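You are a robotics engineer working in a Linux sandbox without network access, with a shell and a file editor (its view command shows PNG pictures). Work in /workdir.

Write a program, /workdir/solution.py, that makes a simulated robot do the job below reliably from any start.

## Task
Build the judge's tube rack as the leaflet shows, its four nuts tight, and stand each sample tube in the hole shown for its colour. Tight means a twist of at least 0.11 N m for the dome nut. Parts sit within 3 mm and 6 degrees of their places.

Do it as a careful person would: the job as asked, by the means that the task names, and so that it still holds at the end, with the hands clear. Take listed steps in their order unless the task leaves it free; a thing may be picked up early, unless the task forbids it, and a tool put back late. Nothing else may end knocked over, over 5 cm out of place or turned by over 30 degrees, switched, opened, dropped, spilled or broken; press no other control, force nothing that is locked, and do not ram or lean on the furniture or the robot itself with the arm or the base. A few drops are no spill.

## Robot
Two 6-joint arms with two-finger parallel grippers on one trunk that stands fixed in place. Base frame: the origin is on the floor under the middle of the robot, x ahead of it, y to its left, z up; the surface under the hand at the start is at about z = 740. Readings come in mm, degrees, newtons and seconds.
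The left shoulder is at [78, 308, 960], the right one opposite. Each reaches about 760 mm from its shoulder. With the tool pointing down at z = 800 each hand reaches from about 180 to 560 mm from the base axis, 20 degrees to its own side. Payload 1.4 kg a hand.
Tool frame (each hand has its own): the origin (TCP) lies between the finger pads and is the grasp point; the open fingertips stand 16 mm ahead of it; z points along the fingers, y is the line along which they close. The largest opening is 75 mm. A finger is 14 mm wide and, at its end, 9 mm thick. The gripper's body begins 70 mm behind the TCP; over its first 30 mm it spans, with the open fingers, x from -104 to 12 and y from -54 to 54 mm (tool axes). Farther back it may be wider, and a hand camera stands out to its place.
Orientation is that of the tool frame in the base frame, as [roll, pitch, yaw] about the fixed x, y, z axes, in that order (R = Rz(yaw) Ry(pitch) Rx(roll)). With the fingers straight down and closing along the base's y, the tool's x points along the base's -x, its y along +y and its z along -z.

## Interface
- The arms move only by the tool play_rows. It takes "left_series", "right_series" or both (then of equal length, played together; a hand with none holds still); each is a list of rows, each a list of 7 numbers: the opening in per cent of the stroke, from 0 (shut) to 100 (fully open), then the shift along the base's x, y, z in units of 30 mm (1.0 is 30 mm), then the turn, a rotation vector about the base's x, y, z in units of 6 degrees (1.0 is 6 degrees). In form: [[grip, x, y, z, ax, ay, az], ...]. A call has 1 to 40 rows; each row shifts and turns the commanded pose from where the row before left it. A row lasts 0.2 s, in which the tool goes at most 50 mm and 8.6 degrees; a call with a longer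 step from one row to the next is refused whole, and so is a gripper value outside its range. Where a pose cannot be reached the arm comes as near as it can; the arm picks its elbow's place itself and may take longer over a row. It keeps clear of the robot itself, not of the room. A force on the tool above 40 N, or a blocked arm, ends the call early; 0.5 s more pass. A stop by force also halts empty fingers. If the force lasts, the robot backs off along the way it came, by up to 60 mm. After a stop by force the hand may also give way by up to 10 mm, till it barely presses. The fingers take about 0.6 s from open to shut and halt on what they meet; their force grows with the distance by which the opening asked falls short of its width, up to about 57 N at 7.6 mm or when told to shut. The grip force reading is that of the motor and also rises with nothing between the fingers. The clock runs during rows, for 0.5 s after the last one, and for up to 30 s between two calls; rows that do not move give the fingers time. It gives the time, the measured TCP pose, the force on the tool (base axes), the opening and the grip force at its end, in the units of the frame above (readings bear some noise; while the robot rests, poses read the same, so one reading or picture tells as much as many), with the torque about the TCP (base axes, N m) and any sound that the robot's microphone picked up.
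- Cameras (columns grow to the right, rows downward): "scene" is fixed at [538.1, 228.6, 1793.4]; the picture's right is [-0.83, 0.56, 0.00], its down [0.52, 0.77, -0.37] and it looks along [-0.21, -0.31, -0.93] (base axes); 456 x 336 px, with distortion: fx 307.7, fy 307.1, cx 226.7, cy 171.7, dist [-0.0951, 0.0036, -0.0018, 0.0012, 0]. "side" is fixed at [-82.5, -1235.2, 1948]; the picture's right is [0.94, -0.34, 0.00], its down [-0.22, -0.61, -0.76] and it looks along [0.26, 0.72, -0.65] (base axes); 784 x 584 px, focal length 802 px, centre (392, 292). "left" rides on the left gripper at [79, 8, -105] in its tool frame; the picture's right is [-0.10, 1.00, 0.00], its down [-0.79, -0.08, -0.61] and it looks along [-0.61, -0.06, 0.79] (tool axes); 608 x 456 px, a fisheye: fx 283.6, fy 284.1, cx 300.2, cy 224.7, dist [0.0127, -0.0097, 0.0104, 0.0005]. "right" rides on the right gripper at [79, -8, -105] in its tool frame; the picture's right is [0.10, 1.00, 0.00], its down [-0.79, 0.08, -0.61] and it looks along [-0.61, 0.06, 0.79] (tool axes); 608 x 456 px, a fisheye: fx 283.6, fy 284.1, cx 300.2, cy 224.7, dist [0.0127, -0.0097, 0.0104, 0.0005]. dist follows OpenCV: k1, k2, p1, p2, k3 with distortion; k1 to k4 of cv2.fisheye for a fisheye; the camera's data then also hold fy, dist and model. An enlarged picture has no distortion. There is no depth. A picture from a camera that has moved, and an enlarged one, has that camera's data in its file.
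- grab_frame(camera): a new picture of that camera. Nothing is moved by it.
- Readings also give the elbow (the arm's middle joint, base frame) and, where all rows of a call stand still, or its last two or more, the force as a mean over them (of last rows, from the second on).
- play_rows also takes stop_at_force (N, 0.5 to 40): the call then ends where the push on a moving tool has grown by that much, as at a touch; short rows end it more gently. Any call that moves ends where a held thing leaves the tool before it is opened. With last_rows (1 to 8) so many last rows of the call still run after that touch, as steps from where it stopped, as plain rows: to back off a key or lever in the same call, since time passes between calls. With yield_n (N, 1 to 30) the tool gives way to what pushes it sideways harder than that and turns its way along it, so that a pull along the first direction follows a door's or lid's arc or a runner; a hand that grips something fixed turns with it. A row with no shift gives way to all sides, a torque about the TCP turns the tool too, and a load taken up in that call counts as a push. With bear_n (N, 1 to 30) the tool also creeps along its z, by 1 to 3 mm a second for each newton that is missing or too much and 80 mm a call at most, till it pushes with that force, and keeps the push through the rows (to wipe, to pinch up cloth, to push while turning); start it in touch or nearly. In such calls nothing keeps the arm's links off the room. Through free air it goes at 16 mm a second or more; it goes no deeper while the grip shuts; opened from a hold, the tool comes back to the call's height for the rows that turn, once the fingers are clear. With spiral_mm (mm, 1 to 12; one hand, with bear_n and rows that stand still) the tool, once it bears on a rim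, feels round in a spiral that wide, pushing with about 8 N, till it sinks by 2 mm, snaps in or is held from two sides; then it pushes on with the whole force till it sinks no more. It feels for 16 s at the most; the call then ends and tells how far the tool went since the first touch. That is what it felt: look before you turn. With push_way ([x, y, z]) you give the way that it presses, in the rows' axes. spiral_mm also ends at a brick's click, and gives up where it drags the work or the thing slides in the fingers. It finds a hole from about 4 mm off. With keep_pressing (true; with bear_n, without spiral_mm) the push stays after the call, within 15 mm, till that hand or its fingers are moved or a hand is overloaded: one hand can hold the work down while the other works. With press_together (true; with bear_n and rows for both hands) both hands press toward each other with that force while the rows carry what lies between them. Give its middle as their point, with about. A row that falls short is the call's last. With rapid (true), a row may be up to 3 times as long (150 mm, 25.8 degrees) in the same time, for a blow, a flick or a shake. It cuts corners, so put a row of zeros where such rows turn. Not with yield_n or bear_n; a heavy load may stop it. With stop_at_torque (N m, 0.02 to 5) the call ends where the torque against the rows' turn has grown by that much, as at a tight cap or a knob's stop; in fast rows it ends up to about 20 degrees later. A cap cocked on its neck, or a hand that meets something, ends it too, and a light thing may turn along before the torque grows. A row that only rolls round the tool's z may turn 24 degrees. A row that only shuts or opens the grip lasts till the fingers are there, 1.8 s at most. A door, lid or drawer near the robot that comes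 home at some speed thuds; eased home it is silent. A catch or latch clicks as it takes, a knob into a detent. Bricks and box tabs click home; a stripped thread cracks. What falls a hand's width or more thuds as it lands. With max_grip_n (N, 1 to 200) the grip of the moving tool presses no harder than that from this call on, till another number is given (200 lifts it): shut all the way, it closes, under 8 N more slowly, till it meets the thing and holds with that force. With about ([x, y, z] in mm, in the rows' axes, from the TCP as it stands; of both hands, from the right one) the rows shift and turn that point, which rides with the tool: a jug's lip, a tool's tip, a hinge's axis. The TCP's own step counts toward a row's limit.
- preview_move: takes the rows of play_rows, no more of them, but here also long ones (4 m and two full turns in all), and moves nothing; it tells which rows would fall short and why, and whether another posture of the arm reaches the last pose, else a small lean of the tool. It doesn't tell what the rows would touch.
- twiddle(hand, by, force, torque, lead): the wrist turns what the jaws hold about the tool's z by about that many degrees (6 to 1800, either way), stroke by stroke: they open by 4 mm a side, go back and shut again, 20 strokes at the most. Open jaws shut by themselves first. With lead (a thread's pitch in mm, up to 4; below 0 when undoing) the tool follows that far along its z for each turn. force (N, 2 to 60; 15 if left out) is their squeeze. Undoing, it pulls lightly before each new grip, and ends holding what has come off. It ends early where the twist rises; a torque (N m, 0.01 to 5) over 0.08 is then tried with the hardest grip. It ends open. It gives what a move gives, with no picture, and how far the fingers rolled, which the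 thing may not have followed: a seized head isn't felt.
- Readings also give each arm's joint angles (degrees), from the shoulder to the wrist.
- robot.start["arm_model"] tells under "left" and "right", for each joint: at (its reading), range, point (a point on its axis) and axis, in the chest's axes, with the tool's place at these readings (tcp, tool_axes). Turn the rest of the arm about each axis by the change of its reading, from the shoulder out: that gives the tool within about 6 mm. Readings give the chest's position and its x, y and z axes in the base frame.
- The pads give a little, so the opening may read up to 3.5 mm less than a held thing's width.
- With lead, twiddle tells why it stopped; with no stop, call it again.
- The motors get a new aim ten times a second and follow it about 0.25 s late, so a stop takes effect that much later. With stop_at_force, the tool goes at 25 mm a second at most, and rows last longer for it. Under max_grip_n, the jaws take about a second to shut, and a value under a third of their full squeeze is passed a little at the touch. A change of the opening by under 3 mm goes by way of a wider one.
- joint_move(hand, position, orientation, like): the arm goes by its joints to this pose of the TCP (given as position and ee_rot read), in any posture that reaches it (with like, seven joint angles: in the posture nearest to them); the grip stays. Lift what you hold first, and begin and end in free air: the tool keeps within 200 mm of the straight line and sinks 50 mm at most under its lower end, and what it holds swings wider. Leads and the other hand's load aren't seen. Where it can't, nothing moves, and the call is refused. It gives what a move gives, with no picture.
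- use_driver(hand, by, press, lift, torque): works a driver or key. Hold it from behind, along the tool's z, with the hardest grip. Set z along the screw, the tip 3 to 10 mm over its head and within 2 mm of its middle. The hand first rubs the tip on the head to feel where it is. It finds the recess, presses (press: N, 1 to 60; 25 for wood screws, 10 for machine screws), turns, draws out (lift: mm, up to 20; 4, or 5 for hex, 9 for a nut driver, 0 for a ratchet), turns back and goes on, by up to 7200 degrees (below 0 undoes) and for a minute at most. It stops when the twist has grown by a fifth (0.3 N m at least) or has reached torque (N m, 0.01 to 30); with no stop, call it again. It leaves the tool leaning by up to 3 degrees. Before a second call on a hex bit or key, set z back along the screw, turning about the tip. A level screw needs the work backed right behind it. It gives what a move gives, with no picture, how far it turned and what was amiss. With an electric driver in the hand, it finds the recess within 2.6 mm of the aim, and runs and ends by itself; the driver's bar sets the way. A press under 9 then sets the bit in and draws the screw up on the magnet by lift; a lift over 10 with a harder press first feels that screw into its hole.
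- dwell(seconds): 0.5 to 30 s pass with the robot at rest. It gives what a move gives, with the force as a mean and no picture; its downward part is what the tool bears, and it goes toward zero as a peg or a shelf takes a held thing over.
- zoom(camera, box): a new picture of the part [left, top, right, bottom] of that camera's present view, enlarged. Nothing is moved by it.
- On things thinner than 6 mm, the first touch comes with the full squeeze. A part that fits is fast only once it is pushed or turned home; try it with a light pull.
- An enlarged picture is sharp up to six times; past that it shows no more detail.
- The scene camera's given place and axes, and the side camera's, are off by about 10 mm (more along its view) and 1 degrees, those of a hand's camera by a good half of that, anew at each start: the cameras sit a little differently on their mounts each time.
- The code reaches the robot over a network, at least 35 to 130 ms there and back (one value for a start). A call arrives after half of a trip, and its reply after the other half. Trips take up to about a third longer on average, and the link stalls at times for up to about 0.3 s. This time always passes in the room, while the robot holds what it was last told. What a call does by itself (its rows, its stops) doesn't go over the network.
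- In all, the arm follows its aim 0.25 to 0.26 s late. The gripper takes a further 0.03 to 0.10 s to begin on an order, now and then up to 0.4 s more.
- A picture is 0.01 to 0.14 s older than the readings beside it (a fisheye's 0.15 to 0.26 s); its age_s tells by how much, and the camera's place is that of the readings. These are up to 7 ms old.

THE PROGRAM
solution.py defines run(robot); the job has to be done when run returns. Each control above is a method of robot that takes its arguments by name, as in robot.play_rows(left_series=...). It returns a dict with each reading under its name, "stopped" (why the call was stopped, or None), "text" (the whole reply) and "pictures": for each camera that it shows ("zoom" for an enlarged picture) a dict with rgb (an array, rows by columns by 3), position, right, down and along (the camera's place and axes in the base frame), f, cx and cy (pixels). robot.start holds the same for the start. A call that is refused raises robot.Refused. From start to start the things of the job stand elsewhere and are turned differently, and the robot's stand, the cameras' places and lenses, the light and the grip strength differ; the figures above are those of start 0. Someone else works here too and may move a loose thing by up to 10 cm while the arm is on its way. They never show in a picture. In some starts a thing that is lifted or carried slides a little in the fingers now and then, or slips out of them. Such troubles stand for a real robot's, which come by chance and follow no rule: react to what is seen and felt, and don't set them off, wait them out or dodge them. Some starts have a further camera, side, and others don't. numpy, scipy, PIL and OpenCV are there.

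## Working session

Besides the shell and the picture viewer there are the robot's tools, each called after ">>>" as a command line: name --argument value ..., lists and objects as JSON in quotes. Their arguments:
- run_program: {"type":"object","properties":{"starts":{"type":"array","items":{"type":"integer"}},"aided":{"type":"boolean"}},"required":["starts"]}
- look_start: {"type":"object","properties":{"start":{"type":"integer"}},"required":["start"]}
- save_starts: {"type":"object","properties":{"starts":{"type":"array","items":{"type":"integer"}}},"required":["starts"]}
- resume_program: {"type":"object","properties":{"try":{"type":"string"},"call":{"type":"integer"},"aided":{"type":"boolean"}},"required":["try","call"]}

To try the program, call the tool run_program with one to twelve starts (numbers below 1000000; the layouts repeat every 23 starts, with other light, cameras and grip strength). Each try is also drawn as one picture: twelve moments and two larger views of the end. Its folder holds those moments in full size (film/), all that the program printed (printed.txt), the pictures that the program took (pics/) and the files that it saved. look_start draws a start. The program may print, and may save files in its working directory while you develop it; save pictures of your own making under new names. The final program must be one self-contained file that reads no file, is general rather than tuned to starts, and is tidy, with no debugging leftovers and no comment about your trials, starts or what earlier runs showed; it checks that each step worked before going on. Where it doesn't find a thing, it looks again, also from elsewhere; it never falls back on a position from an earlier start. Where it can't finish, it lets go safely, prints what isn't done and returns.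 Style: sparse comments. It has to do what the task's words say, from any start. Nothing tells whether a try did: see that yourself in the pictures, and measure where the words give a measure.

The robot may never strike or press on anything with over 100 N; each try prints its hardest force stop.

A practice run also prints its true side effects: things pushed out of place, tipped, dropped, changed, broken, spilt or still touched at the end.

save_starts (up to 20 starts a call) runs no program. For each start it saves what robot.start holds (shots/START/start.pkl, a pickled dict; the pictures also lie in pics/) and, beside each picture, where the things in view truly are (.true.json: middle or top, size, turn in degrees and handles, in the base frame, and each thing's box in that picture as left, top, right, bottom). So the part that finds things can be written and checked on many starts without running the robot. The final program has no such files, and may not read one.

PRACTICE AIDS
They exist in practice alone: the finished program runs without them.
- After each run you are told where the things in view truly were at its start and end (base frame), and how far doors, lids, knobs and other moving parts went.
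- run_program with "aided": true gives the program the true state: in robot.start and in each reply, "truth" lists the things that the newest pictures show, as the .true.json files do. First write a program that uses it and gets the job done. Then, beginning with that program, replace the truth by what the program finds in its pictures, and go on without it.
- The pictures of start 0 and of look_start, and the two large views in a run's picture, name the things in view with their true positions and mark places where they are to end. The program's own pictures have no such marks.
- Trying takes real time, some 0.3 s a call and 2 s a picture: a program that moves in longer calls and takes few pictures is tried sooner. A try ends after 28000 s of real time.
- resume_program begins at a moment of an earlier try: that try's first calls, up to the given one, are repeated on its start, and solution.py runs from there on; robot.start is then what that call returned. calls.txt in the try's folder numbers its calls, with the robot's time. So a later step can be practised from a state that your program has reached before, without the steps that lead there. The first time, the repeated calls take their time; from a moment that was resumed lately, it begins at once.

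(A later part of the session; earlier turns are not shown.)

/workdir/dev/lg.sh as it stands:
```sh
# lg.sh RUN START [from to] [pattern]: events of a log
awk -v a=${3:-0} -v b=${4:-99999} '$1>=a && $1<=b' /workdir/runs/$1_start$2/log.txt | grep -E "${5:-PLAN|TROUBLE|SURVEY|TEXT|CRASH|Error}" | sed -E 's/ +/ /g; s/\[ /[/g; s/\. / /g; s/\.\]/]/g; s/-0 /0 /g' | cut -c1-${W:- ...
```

>>> run_program --starts '[4,27,13,36,5,22,12]'

```text
start 4: the program ran to its end; ended at 495 s after 253 calls; force stops 0; side effects: none; picture: runs/038_start4/film.png
truly, at the start (base frame, mm): rack base middle [450.0, -150.0, 779.0], turned 96.0 degrees; short spacer middle [496.0, 154.0, 755.0], turned -148.0 degrees; long spacer middle [516.0, 206.0, 767.0], turned -13.0 degrees; short spacer middle [765.0, 114.0, 747.0], turned -44.0 degrees; long spacer middle [540.0, 71.0, 759.0], turned 20.0 degrees; short spacer middle [468.0, -36.0, 747.0], turned 109.0 degrees; long spacer middle [673.0, 224.0, 759.0], turned -50.0 degrees; short spacer middle [534.0, 401.0, 747.0], turned -4.0 degrees; long spacer middle [490.0, 41.0, 759.0], turned -80.0 degrees; holed acrylic plate middle [614.0, -58.0, 756.0], turned -91.0 degrees; holed acrylic plate middle [704.0, -59.0, 756.0], turned -91.0 degrees; blue-capped sample tube middle [623.0, -305.0, 802.0], turned -78.0 degrees; blue-capped sample tube middle [583.0, -360.0, 802.0], turned -78.0 degrees; green-capped sample tube middle [565.0, -271.0, 802.0], turned -78.0 degrees; green-capped sample tube middle [632.0, -349.0, 802.0], turned -78.0 degrees; yellow-capped sample tube middle [614.0, -261.0, 802.0], turned -78.0 degrees
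truly, at the end (base frame, mm): rack base middle [450.0, -150.0, 779.0], turned 96.0 degrees; short spacer middle [496.0, 154.0, 755.0], turned -148.0 degrees; long spacer middle [516.0, 206.0, 767.0], turned -13.0 degrees; short spacer middle [683.0, 143.0, 747.0], turned -45.0 degrees; long spacer middle [540.0, 71.0, 759.0], turned 20.0 degrees; short spacer middle [468.0, -36.0, 747.0], turned 109.0 degrees; long spacer middle [673.0, 224.0, 759.0], turned -50.0 degrees; short spacer middle [534.0, 401.0, 747.0], turned -4.0 degrees; long spacer middle [490.0, 41.0, 759.0], turned -80.0 degrees; holed acrylic plate middle [614.0, -58.0, 756.0], turned -91.0 degrees; holed acrylic plate middle [704.0, -59.0, 756.0], turned -91.0 degrees; blue-capped sample tube middle [623.0, -305.0, 802.0], turned -78.0 degrees; blue-capped sample tube middle [583.0, -360.0, 802.0], turned -78.0 degrees; green-capped sample tube middle [565.0, -271.0, 802.0], turned -78.0 degrees; green-capped sample tube middle [632.0, -349.0, 802.0], turned -78.0 degrees; yellow-capped sample tube middle [614.0, -261.0, 802.0], turned -78.0 degrees
Not done: 4 of the short spacers
Not done: 4 of the long spacers
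Not done: 2 of the plates
Not done: 4 of the tight nuts
Not done: 6 of the tubes

start 27: the program ran to its end; ended at 696 s after 351 calls; force stops 0; side effects: none; picture: runs/038_start27/film.png
truly, at the start (base frame, mm): rack base middle [450.0, -150.0, 779.0], turned 96.0 degrees; short spacer middle [496.0, 154.0, 755.0], turned -148.0 degrees; long spacer middle [516.0, 206.0, 767.0], turned -13.0 degrees; short spacer middle [765.0, 114.0, 747.0], turned -44.0 degrees; long spacer middle [540.0, 71.0, 759.0], turned 20.0 degrees; short spacer middle [468.0, -36.0, 747.0], turned 109.0 degrees; long spacer middle [673.0, 224.0, 759.0], turned -50.0 degrees; short spacer middle [534.0, 401.0, 747.0], turned -4.0 degrees; long spacer middle [490.0, 41.0, 759.0], turned -80.0 degrees; holed acrylic plate middle [614.0, -58.0, 756.0], turned -91.0 degrees; holed acrylic plate middle [704.0, -59.0, 756.0], turned -91.0 degrees; blue-capped sample tube middle [623.0, -305.0, 802.0], turned -78.0 degrees; blue-capped sample tube middle [583.0, -360.0, 802.0], turned -78.0 degrees; green-capped sample tube middle [565.0, -271.0, 802.0], turned -78.0 degrees; green-capped sample tube middle [632.0, -349.0, 802.0], turned -78.0 degrees; yellow-capped sample tube middle [614.0, -261.0, 802.0], turned -78.0 degrees
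truly, at the end (base frame, mm): rack base middle [450.0, -150.0, 779.0], turned 96.0 degrees; short spacer middle [493.0, 155.0, 755.0], turned -148.0 degrees; long spacer middle [513.0, 207.0, 767.0], turned -14.0 degrees; short spacer middle [680.0, 143.0, 747.0], turned -43.0 degrees; long spacer middle [540.0, 71.0, 759.0], turned 20.0 degrees; short spacer middle [468.0, -36.0, 747.0], turned 109.0 degrees; long spacer middle [673.0, 224.0, 759.0], turned -50.0 degrees; short spacer middle [534.0, 401.0, 747.0], turned -4.0 degrees; long spacer middle [490.0, 41.0, 759.0], turned -80.0 degrees; holed acrylic plate middle [614.0, -58.0, 756.0], turned -91.0 degrees; holed acrylic plate middle [704.0, -59.0, 756.0], turned -91.0 degrees; blue-capped sample tube middle [623.0, -305.0, 802.0], turned -78.0 degrees; blue-capped sample tube middle [583.0, -360.0, 802.0], turned -78.0 degrees; green-capped sample tube middle [565.0, -271.0, 802.0], turned -78.0 degrees; green-capped sample tube middle [632.0, -349.0, 802.0], turned -78.0 degrees; yellow-capped sample tube middle [614.0, -261.0, 802.0], turned -78.0 degrees
Setback: a pose is out of reach
Setback: a small part is not where it was
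Not done: 4 of the short spacers
Not done: 4 of the long spacers
Not done: 2 of the plates
Not done: 4 of the tight nuts
Not done: 6 of the tubes

start 13: the program ran to its end; ended at 748 s after 382 calls; force stops 0; side effects: none; picture: runs/038_start13/film.png
truly, at the start (base frame, mm): rack base middle [413.0, -125.0, 779.0], turned 29.0 degrees; short spacer middle [580.0, 342.0, 747.0], turned -29.0 degrees; long spacer middle [349.0, 263.0, 759.0], turned 144.0 degrees; short spacer middle [451.0, 63.0, 747.0], turned -107.0 degrees; long spacer middle [619.0, 256.0, 759.0], turned -130.0 degrees; short spacer middle [585.0, 85.0, 746.0], turned -1.0 degrees; long spacer middle [755.0, 36.0, 759.0], turned -52.0 degrees; short spacer middle [574.0, -227.0, 747.0], turned -10.0 degrees; long spacer middle [358.0, 205.0, 759.0], turned 117.0 degrees; holed acrylic plate middle [574.0, -20.0, 756.0], turned -97.0 degrees; holed acrylic plate middle [663.0, -30.0, 756.0], turned -97.0 degrees; blue-capped sample tube middle [468.0, -340.0, 802.0], turned -118.0 degrees; blue-capped sample tube middle [403.0, -357.0, 802.0], turned -118.0 degrees; green-capped sample tube middle [445.0, -277.0, 802.0], turned -118.0 degrees; green-capped sample tube middle [447.0, -380.0, 802.0], turned -118.0 degrees; yellow-capped sample tube middle [490.0, -301.0, 802.0], turned -118.0 degrees
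truly, at the end (base frame, mm): rack base middle [413.0, -125.0, 779.0], turned 29.0 degrees; short spacer middle [580.0, 342.0, 747.0], turned -29.0 degrees; long spacer middle [349.0, 263.0, 759.0], turned 144.0 degrees; short spacer middle [451.0, 63.0, 747.0], turned -107.0 degrees; long spacer middle [619.0, 256.0, 759.0], turned -130.0 degrees; short spacer middle [363.0, -4.0, 746.0], turned -46.0 degrees; long spacer middle [748.0, 46.0, 746.0], turned 66.0 degrees; short spacer middle [574.0, -227.0, 747.0], turned -10.0 degrees; long spacer middle [358.0, 205.0, 759.0], turned 117.0 degrees; holed acrylic plate middle [574.0, -20.0, 756.0], turned -97.0 degrees; holed acrylic plate middle [663.0, -30.0, 756.0], turned -97.0 degrees; blue-capped sample tube middle [468.0, -340.0, 802.0], turned -118.0 degrees; blue-capped sample tube middle [403.0, -357.0, 802.0], turned -118.0 degrees; green-capped sample tube middle [445.0, -277.0, 802.0], turned -118.0 degrees; green-capped sample tube middle [447.0, -380.0, 802.0], turned -118.0 degrees; yellow-capped sample tube middle [490.0, -301.0, 802.0], turned -118.0 degrees
Setback: a pose is out of reach
quit

start 36: the program ran to its end; ended at 759 s after 391 calls; force stops 0; side effects: none; picture: runs/038_start36/film.png
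truly, at the start (base frame, mm): rack base middle [413.0, -125.0, 779.0], turned 29.0 degrees; short spacer middle [580.0, 342.0, 747.0], turned -29.0 degrees; long spacer middle [349.0, 263.0, 759.0], turned 144.0 degrees; short spacer middle [451.0, 63.0, 747.0], turned -107.0 degrees; long spacer middle [619.0, 256.0, 759.0], turned -130.0 degrees; short spacer middle [585.0, 85.0, 746.0], turned -1.0 degrees; long spacer middle [755.0, 36.0, 759.0], turned -52.0 degrees; short spacer middle [574.0, -227.0, 747.0], turned -10.0 degrees; long spacer middle [358.0, 205.0, 759.0], turned 117.0 degrees; holed acrylic plate middle [574.0, -20.0, 756.0], turned -97.0 degrees; holed acrylic plate middle [663.0, -30.0, 756.0], turned -97.0 degrees; blue-capped sample tube middle [468.0, -340.0, 802.0], turned -118.0 degrees; blue-capped sample tube middle [403.0, -357.0, 802.0], turned -118.0 degrees; green-capped sample tube middle [445.0, -277.0, 802.0], turned -118.0 degrees; green-capped sample tube middle [447.0, -380.0, 802.0], turned -118.0 degrees; yellow-capped sample tube middle [490.0, -301.0, 802.0], turned -118.0 degrees
truly, at the end (base frame, mm): rack base middle [413.0, -125.0, 779.0], turned 29.0 degrees; short spacer middle [580.0, 342.0, 747.0], turned -29.0 degrees; long spacer middle [349.0, 263.0, 759.0], turned 144.0 degrees; short spacer middle [451.0, 63.0, 747.0], turned -107.0 degrees; long spacer middle [619.0, 256.0, 759.0], turned -130.0 degrees; short spacer middle [362.0, -2.0, 746.0], turned -45.0 degrees; long spacer middle [756.0, 42.0, 746.0], turned -113.0 degrees; short spacer middle [574.0, -227.0, 747.0], turned -10.0 degrees; long spacer middle [358.0, 205.0, 759.0], turned 117.0 degrees; holed acrylic plate middle [574.0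, -20.0, 756.0], turned -97.0 degrees; holed acrylic plate middle [663.0, -30.0, 756.0], turned -97.0 degrees; blue-capped sample tube middle [468.0, -340.0, 802.0], turned -118.0 degrees; blue-capped sample tube middle [403.0, -357.0, 802.0], turned -118.0 degrees; green-capped sample tube middle [445.0, -277.0, 802.0], turned -118.0 degrees; green-capped sample tube middle [447.0, -380.0, 802.0], turned -118.0 degrees; yellow-capped sample tube middle [490.0, -301.0, 802.0], turned -118.0 degrees
quit

start 5: the program ran to its end; ended at 242 s after 128 calls; force stops 0; side effects: none; picture: runs/038_start5/film.png
truly, at the start (base frame, mm): rack base middle [405.0, -133.0, 779.0], turned -5.0 degrees; short spacer middle [560.0, -57.0, 747.0], turned 162.0 degrees; long spacer middle [335.0, 77.0, 759.0], turned -78.0 degrees; short spacer middle [357.0, 19.0, 747.0], turned 48.0 degrees; long spacer middle [717.0, 34.0, 759.0], turned 123.0 degrees; short spacer middle [348.0, 213.0, 747.0], turned -112.0 degrees; long spacer middle [532.0, 174.0, 767.0], turned -4.0 degrees; short spacer middle [644.0, 160.0, 747.0], turned -173.0 degrees; long spacer middle [524.0, -44.0, 759.0], turned 167.0 degrees; holed acrylic plate middle [575.0, -196.0, 756.0], turned -110.0 degrees; holed acrylic plate middle [660.0, -227.0, 756.0], turned -110.0 degrees; blue-capped sample tube middle [454.0, -282.0, 802.0], turned -97.0 degrees; blue-capped sample tube middle [399.0, -321.0, 802.0], turned -97.0 degrees; green-capped sample tube middle [410.0, -232.0, 802.0], turned -97.0 degrees; green-capped sample tube middle [448.0, -327.0, 802.0], turned -97.0 degrees; yellow-capped sample tube middle [460.0, -238.0, 802.0], turned -97.0 degrees
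truly, at the end (base frame, mm): rack base middle [405.0, -133.0, 779.0], turned -5.0 degrees; short spacer middle [560.0, -57.0, 747.0], turned 162.0 degrees; long spacer middle [335.0, 77.0, 759.0], turned -78.0 degrees; short spacer middle [357.0, 19.0, 747.0], turned 48.0 degrees; long spacer middle [361.0, -46.0, 759.0], turned 94.0 degrees; short spacer middle [348.0, 213.0, 747.0], turned -112.0 degrees; long spacer middle [532.0, 174.0, 767.0], turned -4.0 degrees; short spacer middle [644.0, 160.0, 747.0], turned -173.0 degrees; long spacer middle [524.0, -44.0, 759.0], turned 167.0 degrees; holed acrylic plate middle [575.0, -196.0, 756.0], turned -110.0 degrees; holed acrylic plate middle [660.0, -227.0, 756.0], turned -110.0 degrees; blue-capped sample tube middle [454.0, -282.0, 802.0], turned -97.0 degrees; blue-capped sample tube middle [399.0, -321.0, 802.0], turned -97.0 degrees; green-capped sample tube middle [410.0, -232.0, 802.0], turned -97.0 degrees; green-capped sample tube middle [448.0, -327.0, 802.0], turned -97.0 degrees; yellow-capped sample tube middle [460.0, -238.0, 802.0], turned -97.0 degrees
Not done: 4 of the short spacers
Not done: 4 of the long spacers
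Not done: 2 of the plates
Not done: 4 of the tight nuts
Not done: 6 of the tubes

start 22: the program ran to its end; ended at 712 s after 335 calls; force stops 0; side effects: none; picture: runs/038_start22/film.png
truly, at the start (base frame, mm): rack base middle [620.0, -152.0, 779.0], turned -164.0 degrees; short spacer middle [642.0, 131.0, 747.0], turned 106.0 degrees; long spacer middle [431.0, 241.0, 767.0], turned -166.0 degrees; short spacer middle [571.0, 114.0, 747.0], turned 77.0 degrees; long spacer middle [441.0, 70.0, 759.0], turned -17.0 degrees; short spacer middle [691.0, 56.0, 747.0], turned 39.0 degrees; long spacer middle [428.0, -11.0, 759.0], turned -70.0 degrees; short spacer middle [468.0, -77.0, 747.0], turned -92.0 degrees; long spacer middle [281.0, 246.0, 759.0], turned 135.0 degrees; holed acrylic plate middle [520.0, 5.0, 756.0], turned -90.0 degrees; holed acrylic plate middle [610.0, 5.0, 756.0], turned -90.0 degrees; blue-capped sample tube middle [457.0, -184.0, 802.0], turned -68.0 degrees; blue-capped sample tube middle [428.0, -244.0, 802.0], turned -68.0 degrees; green-capped sample tube middle [394.0, -161.0, 802.0], turned -68.0 degrees; green-capped sample tube middle [474.0, -225.0, 802.0], turned -68.0 degrees; yellow-capped sample tube middle [440.0, -142.0, 802.0], turned -68.0 degrees
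truly, at the end (base frame, mm): rack base middle [620.0, -152.0, 779.0], turned -164.0 degrees; short spacer middle [642.0, 131.0, 747.0], turned 106.0 degrees; long spacer middle [431.0, 241.0, 767.0], turned -166.0 degrees; short spacer middle [571.0, 114.0, 747.0], turned 77.0 degrees; long spacer middle [441.0, 70.0, 759.0], turned -17.0 degrees; short spacer middle [338.0, 20.0, 747.0], turned 25.0 degrees; long spacer middle [428.0, -11.0, 759.0], turned -70.0 degrees; short spacer middle [468.0, -77.0, 747.0], turned -92.0 degrees; long spacer middle [281.0, 246.0, 759.0], turned 135.0 degrees; holed acrylic plate middle [520.0, 5.0, 756.0], turned -90.0 degrees; holed acrylic plate middle [610.0, 5.0, 756.0], turned -90.0 degrees; blue-capped sample tube middle [457.0, -184.0, 802.0], turned -68.0 degrees; blue-capped sample tube middle [428.0, -244.0, 802.0], turned -68.0 degrees; green-capped sample tube middle [394.0, -161.0, 802.0], turned -68.0 degrees; green-capped sample tube middle [474.0, -225.0, 802.0], turned -68.0 degrees; yellow-capped sample tube middle [440.0, -142.0, 802.0], turned -68.0 degrees
Setback: a nut cannot be brought to its place
quit

start 12: the program ran to its end; ended at 787 s after 414 calls; force stops 0; side effects: none; picture: runs/038_start12/film.png
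truly, at the start (base frame, mm): rack base middle [476.0, -115.0, 779.0], turned -75.0 degrees; short spacer middle [723.0, 148.0, 747.0], turned -134.0 degrees; long spacer middle [416.0, 98.0, 759.0], turned 180.0 degrees; short spacer middle [395.0, 6.0, 747.0], turned -110.0 degrees; long spacer middle [440.0, 37.0, 759.0], turned -113.0 degrees; short spacer middle [652.0, 144.0, 747.0], turned 4.0 degrees; long spacer middle [599.0, 51.0, 767.0], turned 142.0 degrees; short spacer middle [738.0, 93.0, 747.0], turned 53.0 degrees; long spacer middle [680.0, -14.0, 759.0], turned -28.0 degrees; holed acrylic plate middle [642.0, -135.0, 756.0], turned -105.0 degrees; holed acrylic plate middle [729.0, -158.0, 756.0], turned -105.0 degrees; blue-capped sample tube middle [453.0, -375.0, 802.0], turned -97.0 degrees; blue-capped sample tube middle [397.0, -414.0, 802.0], turned -97.0 degrees; green-capped sample tube middle [408.0, -324.0, 802.0], turned -97.0 degrees; green-capped sample tube middle [447.0, -420.0, 802.0], turned -97.0 degrees; yellow-capped sample tube middle [458.0, -331.0, 802.0], turned -97.0 degrees
truly, at the end (base frame, mm): rack base middle [476.0, -115.0, 779.0], turned -75.0 degrees; short spacer middle [682.0, 159.0, 747.0], turned -134.0 degrees; long spacer middle [416.0, 98.0, 759.0], turned 180.0 degrees; short spacer middle [395.0, 6.0, 747.0], turned -110.0 degrees; long spacer middle [440.0, 37.0, 759.0], turned -113.0 degrees; short spacer middle [652.0, 144.0, 747.0], turned 4.0 degrees; long spacer middle [599.0, 51.0, 767.0], turned 142.0 degrees; short spacer middle [697.0, 102.0, 747.0], turned 53.0 degrees; long spacer middle [395.0, -217.0, 759.0], turned -52.0 degrees; holed acrylic plate middle [603.0, -150.0,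 756.0], turned -104.0 degrees; holed acrylic plate middle [694.0, -170.0, 756.0], turned -104.0 degrees; blue-capped sample tube middle [453.0, -375.0, 802.0], turned -97.0 degrees; blue-capped sample tube middle [397.0, -414.0, 802.0], turned -97.0 degrees; green-capped sample tube middle [408.0, -324.0, 802.0], turned -97.0 degrees; green-capped sample tube middle [447.0, -420.0, 802.0], turned -97.0 degrees; yellow-capped sample tube middle [458.0, -331.0, 802.0], turned -97.0 degrees
Setback: a pose is out of reach
Setback: a pose is out of reach
quit
```

```bash
cd /workdir; for s in 4 27 13 36 5 22 12; do echo "== $s"; grep -E "PLAN|TROUBLE|SURVEY|LOOKED|CRASH|QUIT" runs/038_start$s/log.txt | sed -E 's/SURVEY.*\] t/SURVEY t/; s/t[0-9]+\([-0-9,]+\) //g' | cut -c1-190; done
```

```text
== 4
   94 SURVEY [0] (True, array([ 442., -155.,  751.]), 95) ['blue', 'blue', 'green', 'green', 'yellow', 'red'] p100(615,-63) p100(705,-65) l91(492,39) l91(542,68) l87(676,218) s87(767,108) l8
  164 PLAN drag short  [767. 108. 740.] left lean 62
  290 SURVEY [30] (np.True_, array([ 442., -155.,  751.]), 95) ['blue', 'blue', 'green', 'green', 'yellow', 'red'] p100(612,-62) p100(703,-65) n66(470,296) l91(491,39) l88(542,68) l87(676,21
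  290 PLAN drag nut  [722. 125. 740.] left lean 44
  317 PLAN drag short  [726. 126. 740.] left lean 44
  428 SURVEY [60] (np.True_, array([ 441., -155.,  751.]), 95) ['blue', 'blue', 'green', 'green', 'yellow', 'red'] p100(612,-64) p100(704,-64) n66(470,296) l89(492,39) l89(674,216) l89(518,2
  456 LOOKED nut False [430. -45. 740.]
  463 LOOKED short False [467. -40. 740.]
  476 LOOKED short False [540. 394. 740.]
  482 LOOKED short False [499. 151. 748.]
  488 LOOKED short False [686. 138. 740.]
== 27
   94 SURVEY [0] (True, array([ 444., -157.,  751.]), 95) ['blue', 'blue', 'green', 'green', 'yellow', 'red'] p100(618,-66) p100(709,-69) l97(545,65) l95(495,36) l92(680,215) s90(770,105) l9
  160 PLAN drag short  [770. 105. 740.] left lean 62
  178 TROUBLE Trouble a pose is out of reach @ work>move>drag>onward>joints
  258 LOOKED nut False [419.  36. 740.]
  258 PLAN long  lying [388. 597. 746.] left lean 42  cost 2.4 ->  [415. 120. 740.] drop 0
  266 TROUBLE Lost a small part is not where it was @ work>move>pick>reach_for>examine>examine_part
  368 SURVEY [38] (np.True_, array([ 443., -158.,  751.]), 95) ['blue', 'blue', 'green', 'green', 'yellow', 'red'] p100(616,-68) p100(707,-70) n80(419,36) n68(473,294) l92(494,36) l89(677,21
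  368 PLAN drag short  [769. 106. 740.] left lean 62
  502 SURVEY [67] (np.True_, array([ 444., -158.,  751.]), 95) ['blue', 'blue', 'green', 'green', 'yellow', 'red'] p100(615,-68) p100(707,-68) n80(419,36) n68(473,294) l90(494,36) l87(518,20
  533 LOOKED long False [545.  67. 740.]
  539 LOOKED short False [498. 150. 748.]
  539 PLAN drag short  [722. 123. 740.] left lean 44
  655 SURVEY [96] (np.True_, array([ 443., -160.,  751.]), 95) ['blue', 'blue', 'green', 'green', 'yellow', 'red'] p100(616,-66) p100(707,-68) n80(419,36) n68(473,294) l78(545,67) s77(498,15
  681 LOOKED nut False [431. -50. 740.]
  688 LOOKED short False [470. -44. 740.]
== 13
   95 SURVEY [0] (True, array([ 406., -117.,  751.]), 29) ['blue', 'blue', 'green', 'green', 'yellow', 'red'] p100(570,-15) p100(660,-25) l97(611,261) l90(341,266) s89(572,-224) l88(351,209)
  164 LOOKED nut False [624. 139. 740.]
  164 PLAN drag long  [752.  42. 740.] left lean 62
  284 SURVEY [30] (np.True_, array([ 405., -116.,  751.]), 30) ['blue', 'blue', 'green', 'green', 'yellow', 'red'] p100(568,-14) p100(659,-26) n80(624,139) l92(610,263) l85(351,209) s85(570,
  327 LOOKED short False [446.  67. 740.]
  340 LOOKED nut False [ 611. -207.  740.]
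  351 LOOKED nut False [390. 263. 740.]
  351 PLAN short  lying [580.  85. 746.] left lean 90 rough cost 8.2 ->  [355.   0. 740.] drop 0
  388 PLAN drag long lying [762.  41. 746.] left lean 59
  510 SURVEY [67] (np.True_, array([ 405., -116.,  751.]), 30) ['blue', 'blue', 'green', 'green', 'yellow', 'red'] p100(568,-16) p100(658,-25) n80(624,139) s79(446,67) n78(611,-207) n76(390,
  537 PLAN short  lying [345.  -4. 746.] right lean 90 rough cost 5.4 ->  [355.   0. 740.] drop 0
  582 PLAN drag long lying [763.  50. 746.] left lean 56
  609 TROUBLE Trouble a pose is out of reach @ work>move>drag>onward>joints
  668 PLAN short  lying [349.  -6. 746.] right lean 90 rough cost 5.4 ->  [355.   0. 740.] drop 0
  711 PLAN short  lying [349.  -6. 746.] right lean 90 rough cost 4.8 ->  [355.   0. 740.] drop 0
  748 QUIT
== 36
   94 SURVEY [0] (True, array([ 405., -118.,  751.]), 29) ['blue', 'blue', 'green', 'green', 'yellow', 'red'] p100(569,-16) p100(659,-26) l91(610,260) s91(570,-225) s90(444,66) l89(340,264) 
  157 LOOKED nut False [ 607. -205.  740.]
  170 LOOKED nut False [623. 138. 740.]
  175 LOOKED nut False [391. 348. 740.]
  180 LOOKED nut False [388. 262. 740.]
  180 PLAN drag long  [752.  41. 740.] left lean 62
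  300 SURVEY [33] (np.True_, array([ 404., -116.,  751.]), 30) ['blue', 'blue', 'green', 'green', 'yellow', 'red'] p100(567,-17) p100(658,-26) n78(607,-205) n78(623,138) n78(391,348) n78(388
  332 LOOKED short False [444.  66. 740.]
  332 PLAN drag nut  [750.  40. 740.] left lean 62
  340 PLAN drag long  [753.  42. 740.] left lean 62
  456 SURVEY [65] (np.True_, array([ 405., -117.,  751.]), 30) ['blue', 'blue', 'green', 'green', 'yellow', 'red'] p100(568,-17) p100(657,-26) n78(607,-205) n78(623,138) n78(391,348) n78(388
  456 PLAN short  lying [579.  85. 746.] left lean 90 rough cost 8.5 ->  [355.   0. 740.] drop 0
  524 LOOKED short False [571. 345. 740.]
  529 LOOKED long False [350. 207. 740.]
  534 LOOKED long False [340. 265. 740.]
  534 PLAN drag long  [751.  44. 740.] left lean 62
  649 SURVEY [98] (np.True_, array([ 404., -117.,  751.]), 30) ['blue', 'blue', 'green', 'green', 'yellow', 'red'] p100(568,-18) p100(656,-26) n78(607,-205) n78(623,138) n78(391,348) n78(388
  676 PLAN short  lying [347.  -3. 746.] right lean 90 rough cost 6.0 ->  [355.   0. 740.] drop 0
  724 PLAN drag long lying [770.  46. 746.] left lean 59
  759 QUIT
== 5
   95 SURVEY [0] (True, array([ 398., -127.,  751.]), -5) ['blue', 'blue', 'green', 'green', 'yellow', 'red'] p100(569,-196) p100(654,-227) l98(518,-42) l96(327,78) l95(524,176) s92(636,162)
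  153 PLAN long   [710.  35. 740.] left lean 54  cost 2.7 ->  [355. -45. 740.] drop 0
  196 LOOKED nut True [402. 209. 748.]
  196 PLAN nut  lying [402. 209. 748.] left lean 42  cost 5.9 ->  [355. 135. 740.] drop 0
== 22
   96 SURVEY [0] (True, array([ 614., -152.,  751.]), -164) ['blue', 'blue', 'green', 'green', 'yellow', 'red'] p100(511,11) p100(602,12) l96(418,-4) l96(431,78) l90(268,251) s90(560,122) s8
  152 PLAN short   [682.  65. 740.] left lean 46  cost 31.5 ->  [325.  30. 740.] drop 0
  215 LOOKED nut True [523. 249. 748.]
  215 PLAN nut  lying [523. 249. 748.] left lean 90 rough cost 33.6 ->  [325. -60. 740.] drop 0
  261 PLAN nut  lying [325. -50. 748.] right lean 90 rough cost 32.4 ->  [325. -60. 740.] drop 0
  320 PLAN nut  lying [332. -53. 748.] right lean 90 rough cost 32.0 ->  [325. -60. 740.] drop 0
  362 PLAN nut  lying [332. -53. 748.] right lean 90 rough cost 32.0 ->  [325. -60. 740.] drop 0
  410 PLAN nut  lying [332. -52. 748.] right lean 90 rough cost 32.0 ->  [325. -60. 740.] drop 0
  457 PLAN nut  lying [331. -53. 748.] right lean 90 rough cost 32.0 ->  [325. -60. 740.] drop 0
  503 PLAN nut  lying [331. -52. 748.] right lean 90 rough cost 32.0 ->  [325. -60. 740.] drop 0
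  503 TROUBLE Lost a nut cannot be brought to its place @ work>move
  621 SURVEY [50] (np.True_, array([ 614., -153.,  751.]), -164) ['blue', 'blue', 'green', 'green', 'yellow', 'red'] p100(508,10) p100(600,13) s87(325,28) l92(430,77) l90(418,-4) l87(268,251
  660 LOOKED nut False [359. 384. 740.]
  665 LOOKED nut False [457. 234. 748.]
  665 PLAN nut  lying [334. -49. 748.] left lean 90 rough cost 32.5 ->  [325. -60. 740.] drop 0
  712 QUIT
== 12
   94 SURVEY [0] (True, array([ 496., -105.,  751.]), -74) ['blue', 'blue', 'green', 'green', 'yellow', 'red'] p100(659,-124) p100(747,-145) l88(426,105) l88(450,45) l88(692,-1) n81(450,262)
  148 PLAN long   [692.  -1. 740.] right lean 54  cost 2.5 ->  [ 415. -210.  740.] drop 0
  180 PLAN drag short  [746. 107. 740.] left lean 50
  197 TROUBLE Trouble a pose is out of reach @ work>move>drag>glide>joints
  200 PLAN drag short  [754. 109. 740.] left lean 53
  315 SURVEY [33] (np.True_, array([ 495., -104.,  751.]), -74) ['blue', 'blue', 'green', 'green', 'yellow', 'red'] p100(656,-124) p100(744,-144) s79(406,14) n76(450,263) s76(728,161) n74(66
  425 LOOKED short False [409.  15. 740.]
  430 LOOKED nut False [451. 262. 740.]
  430 PLAN drag short  [728. 161. 740.] left lean 44
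  544 SURVEY [72] (np.True_, array([ 496., -105.,  751.]), -74) ['blue', 'blue', 'green', 'green', 'yellow', 'red'] p100(657,-121) p100(747,-144) s79(409,15) n76(451,262) l67(611,65) l81(426
  645 LOOKED long False [ 409. -212.  740.]
  657 LOOKED nut False [671. 217. 740.]
  657 PLAN drag nut  [732.  -6. 740.] right lean 59
  674 TROUBLE Trouble a pose is out of reach @ work>move>drag>glide>joints
  677 PLAN drag nut  [738.  -8. 740.] right lean 59
  787 SURVEY [109] (np.True_, array([ 497., -105.,  751.]), -74) ['blue', 'blue', 'green', 'green', 'yellow', 'red'] p100(618,-140) p100(710,-161) s79(409,15) n76(451,262) l67(611,65) l79(40
  787 QUIT
```

```bash
cd /workdir; W=170 bash dev/lg.sh 038 13 160 196 .; echo; W=170 bash dev/lg.sh 038 36 180 212 .; echo;  W=170 bash dev/lg.sh 038 36 340 362 .; echo; W=170 bash dev/lg.sh 038 12 657 700 .
```

```text
 164 l go.travel [612.7 141.5 840.1] lag [1.8 1.8 0.8] F [0 -1 1] M 0.01 -0.01 0.03 yaw 160 op 49.4 
 164 l work.view [613.6 144 841.6] lag [1.8 1.8 0.7] F [-1 1 2] M -0.03 0.0 0.03 yaw 160 op 49.4 
 164 fit001 examine_part.search_part pic28 0.83 [0.3 0.1 0.5 0 0 1.3] 55 21 83 74 53
 164 LOOKED nut False [624 139 740]
 164 CHECKPOINT c5 time 164.3 cpu 37
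 164 STEP 5 calls 80 parts 0 wall 311
 164 PLAN drag long [752 42 740] left lean 62
 170 l go.travel [751.9 43.9 831.1] lag [0.1 1.6 0.2] F [-7 2 2] M -0.06 -0.02 0.01 yaw 70 op 29.4 
 171 l move.drag [751.8 43.4 830.9] lag [0.1 1.6 0.2] F [-6 4 2] M -0.04 -0.05 -0.02 yaw 69 op 29.4 
 174 fit002 examine_part.search_part pic29 0.84 [-0.3 1.3 1.3 0 0 0.1] 40 84 40 37 35
 174 l drag.fingers [750.6 43.3 827.6] lag [-1.1 1.5 -3.2] F [0 1 -1] M -0.01 0.01 0.02 yaw 69 op 0.0 
 176 l glide.line [752.1 41 802.1] lag [-0.6 -1.2 1.3] F [-6 4 2] M -0.05 -0.04 -0.02 yaw 69 op 0.0 
 177 l onward.line [752.1 41.9 799.4] lag [-1.1 -1.2 1.2] F [-5 3 2] M 0.0 0.02 -0.01 yaw 70 op 0.0 
 179 l onward.line [755.6 41.5 791.6] lag [1.5 -1.7 9.1] F [-4 3 3] M -0.01 -0.03 0.03 yaw 70 op 0.0 
 181 l onward.line [706.7 61.3 780 ] lag [0 0.7 -2.8] F [4 -1 -3] M 0.07 -0.01 -0.01 yaw 70 op 0.0 
 183 l glide.line [706.1 62.9 828.3] lag [-0.8 1.1 -0.4] F [4 -2 -3] M 0.01 -0.03 0.04 yaw 70 op 0.0 
 183 CHECKPOINT c6 time 183.0 cpu 38
 183 STEP 6 calls 90 parts 0 wall 335
 184 l glide.line [704.9 63.9 838.2] lag [-1.2 1.4 -0.3] F [4 -2 -1] M -0.02 -0.02 -0.02 yaw 70 op 0.0 
 191 l go.travel [269.2 471.6 989.1] lag [-0.8 1.6 -0.9] F [2 0 -1] M 0.06 -0.01 -0.03 yaw -150 op 0.0 
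 192 l survey.swing [269.4 471.1 989.7] lag [-0.7 1.1 -0.3] F [0 0 -0] M 0.03 -0.02 -0.04 yaw -150 op 75.2 
 194 r survey.swing [270.3 -470.3 989.5] lag [0.3 -0.3 -0.4] F [1 -1 1] M 0.05 -0.04 -0.02 yaw 150 op 74.8 

 180 l work.view [388.6 263.3 822.3] lag [0.1 0.6 -1.8] F [2 0 -0] M 0.02 0.01 0.0 yaw -179 op 49.3 
 180 fit004 examine_part.search_part pic31 0.88 [-0.3 0 1 0 0 4.8] 58 37 88 66 55
 180 LOOKED nut False [388 262 740]
 180 CHECKPOINT c8 time 180.0 cpu 39
 180 STEP 8 calls 94 parts 0 wall 325
 180 PLAN drag long [752 41 740] left lean 62
 187 l go.travel [751 41.2 828.6] lag [-0.8 0.4 -2.3] F [4 -3 -2] M -0.01 0.02 0.01 yaw 69 op 29.7 
 188 l move.drag [750.8 41.2 829.1] lag [-0.9 0.4 -2.4] F [5 -2 -1] M -0.03 0.03 0.01 yaw 69 op 29.7 
 190 fit005 examine_part.search_part pic32 0.82 [-0.8 1 1.1 0 0 0.1] 36 82 37 35 33
 190 l drag.fingers [750.8 41.1 829.6] lag [-0.9 0.3 -1.9] F [4 -2 -1] M 0.01 0.0 -0.01 yaw 69 op 0.0 
 192 l glide.line [752.2 40.8 802.8] lag [-0.1 -0.4 2.1] F [-7 3 1] M -0.03 -0.04 0.04 yaw 69 op 0.0 
 193 l onward.line [751.4 41.5 797.6] lag [-0.9 -0.1 0.8] F [3 -2 -1] M 0.01 -0.02 0.01 yaw 69 op 0.0 
 195 l onward.line [754.8 39.7 790.4] lag [1.4 -1.6 7.6] F [-8 4 4] M -0.04 -0.08 0.02 yaw 69 op 0.0 
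 198 l onward.line [705.2 58.5 780.1] lag [-1.1 -0.3 -3 ] F [4 -2 -3] M 0.04 0.02 -0.05 yaw 69 op 0.0 
 200 l glide.line [704.2 59 827.7] lag [-1.2 -0.1 -1.6] F [4 -2 -2] M 0.02 -0.04 0.0 yaw 69 op 0.0 
 200 CHECKPOINT c9 time 199.9 cpu 41
 200 STEP 9 calls 104 parts 0 wall 349
 201 l glide.line [703.4 58.9 835.8] lag [-0.9 -0.2 -2.2] F [4 -1 -2] M -0.01 -0.04 -0.01 yaw 69 op 0.0 
 208 l go.travel [267.9 469.5 989 ] lag [-2.1 -0.4 -1 ] F [2 2 0] M 0.0 -0.01 -0.02 yaw -150 op 0.0 
 209 l survey.swing [268.4 468.9 988.9] lag [-1.6 -1.1 -1.1] F [-2 -2 -0] M 0.01 0.01 -0.01 yaw -150 op 74.3 
 210 r survey.swing [271 -471.3 991.1] lag [0.9 -1.3 1.1] F [2 -1 0] M -0.02 -0.03 -0.05 yaw 150 op 74.9 

 340 l move.drag [748.5 36 810.4] lag [-0.7 -0.7 -0.2] F [-5 1 1] M 0.0 0.04 0.03 yaw -111 op 29.7 
 340 fit008 examine_part.search_part pic63 0.76 [1.1 0 -0.3 0 0 0 ] 31 76 29 28 29
 340 CHECKPOINT c13 time 340.2 cpu 67
 340 STEP 13 calls 179 parts 0 wall 586
 340 PLAN drag long [753 42 740] left lean 62
 349 l go.travel [752.8 42 819 ] lag [-0.2 -0.3 -1.8] F [3 -2 -0] M -0.02 0.0 0.02 yaw 70 op 29.7 
 350 l move.drag [753.9 44.4 819.2] lag [-0.2 -0.3 -1.8] F [4 -2 -0] M 0.0 -0.03 -0.01 yaw 70 op 29.7 
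 353 fit009 examine_part.search_part pic64 0.82 [-1.7 2.3 1.7 0 0 0.1] 34 82 34 33 32
 353 l drag.fingers [753.7 44.5 818.4] lag [-0.4 -0.2 -2.6] F [4 -2 -2] M 0.01 -0.04 -0.01 yaw 70 op 0.0 
 355 l glide.line [753.8 45.9 800.6] lag [-0.2 0.3 -0.2] F [-6 2 1] M 0.02 0.02 0.02 yaw 70 op 0.0 
 357 l onward.line [756.2 43.8 790.2] lag [1.8 -1.5 6.3] F [-6 2 4] M -0.08 -0.03 0.02 yaw 70 op 0.0 
 359 l onward.line [705.8 61.6 781.2] lag [-1.5 -1 -2.9] F [5 -2 -2] M -0.01 0.02 -0.01 yaw 69 op 0.0 
 361 l glide.line [704.9 61.4 828.2] lag [-1.3 -0.8 -2.3] F [-4 3 0] M -0.04 -0.14 -0.03 yaw 69 op 0.0 
 361 CHECKPOINT c14 time 361.2 cpu 68
 361 STEP 14 calls 188 parts 0 wall 609

 657 l work.view [656.6 219.5 840.6] lag [1.3 1.3 0.4] F [-4 0 0] M -0.04 0.05 -0.01 yaw 180 op 50.1 
 657 fit025 examine_part.search_part pic106 0.81 [-1.3 0.1 1.7 0 0 7.5] 57 21 81 81 60
 657 LOOKED nut False [671 217 740]
 657 CHECKPOINT c33 time 656.6 cpu 160
 657 STEP 33 calls 335 parts 0 wall 1128
 657 PLAN drag nut [732 -6 740] right lean 59
 659 l glide.line [657.4 220.3 848.9] lag [0.8 0.7 -1.7] F [-1 0 -1] M 0.01 -0.01 0.01 yaw 180 op 50.1 
 664 l go.travel [271.3 470.9 988.1] lag [1.3 0.9 -2 ] F [0 1 1] M 0.03 -0.01 -0.02 yaw -150 op 50.1 
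 670 r go.travel [731.1 -6.8 813 ] lag [-1.3 -1.2 1.7] F [0 1 1] M -0.05 0.06 0.02 yaw 114 op 29.8 
 671 r move.drag [731.6 -8.3 813.6] lag [-1.4 -1.2 1.7] F [-1 0 1] M -0.08 0.03 -0.01 yaw 114 op 29.8 
 674 fit026 examine_part.search_part pic107 0.80 [-0.6 -0.8 0.3 0 0 -7 ] 51 21 79 80 52
 674 r drag.fingers [732 -7.9 813.5] lag [-1 -0.9 1.5] F [1 0 -0] M 0.03 0.0 -0.01 yaw 113 op 0.0 
 674 TROUBLE Trouble a pose is out of reach @ work>move>drag>glide>joints
 675 r recover.fingers [732 -8 813.5] lag [-1 -1 1.5] F [1 0 0] M -0.01 -0.01 0.0 yaw 113 op 10.1 
 677 r glide.line [731.6 -8.8 832.9] lag [-0.5 -0.8 -0.6] F [3 1 -2] M 0.02 -0.02 -0.02 yaw 113 op 10.1 
 677 CHECKPOINT c34 time 676.6 cpu 162
 677 STEP 34 calls 345 parts 0 wall 1154
 677 PLAN drag nut [738 -8 740] right lean 59
 680 r go.travel [732.7 -10.4 803.7] lag [-1.7 -0.7 2.3] F [2 1 -0] M -0.01 0.06 -0.02 yaw 113 op 30.0 
 681 r move.drag [732.2 -10.1 803.2] lag [-1.8 -0.7 1.9] F [0 0 1] M -0.03 0.06 -0.01 yaw 113 op 30.0 
 684 fit027 examine_part.search_part pic108 0.79 [-1.4 0.1 0.5 0 0 -7.1] 54 37 79 79 58
 684 r drag.fingers [732.5 -9.9 802.5] lag [-1.4 -0.5 1.2] F [-2 -1 0] M -0.02 -0.01 0.01 yaw 113 op 0.0 
 686 r glide.line [733.7 -11.5 783.8] lag [-0.9 -1.4 2.4] F [-2 0 2] M -0.06 0.03 0.0 yaw 113 op 0.0 
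 687 r onward.line [733.6 -10.2 775.7] lag [-2 -1.4 -1.2] F [6 3 -2] M -0.02 0.06 -0.03 yaw 113 op 0.0 
 688 r onward.line [736.7 -9.1 771.1] lag [0.4 -0.4 5.4] F [-1 0 2] M -0.1 0.16 0.0 yaw 113 op 0.0 
 691 r onward.line [692.8 -26.3 774.3] lag [2.7 2 8.4] F [-8 -2 5] M -0.02 -0.03 0.0 yaw 113 op 0.0 
 693 r glide.line [691.4 -26.2 822 ] lag [-1.1 -0.4 -1.6] F [1 0 -2] M 0.03 -0.02 0.02 yaw 113 op 0.0 
 693 CHECKPOINT c35 time 693.0 cpu 163
 693 STEP 35 calls 355 parts 0 wall 1179
 695 l survey.swing [271.5 470.9 987.8] lag [1.5 0.9 -2.2] F [2 2 0] M -0.01 0.02 0.0 yaw -150 op 74.7 
 696 r glide.line [690.6 -26.6 832.1] lag [-1 -0.3 -0.3] F [9 3 -4] M -0.03 0.03 -0.01 yaw 114 op 0.0 
```

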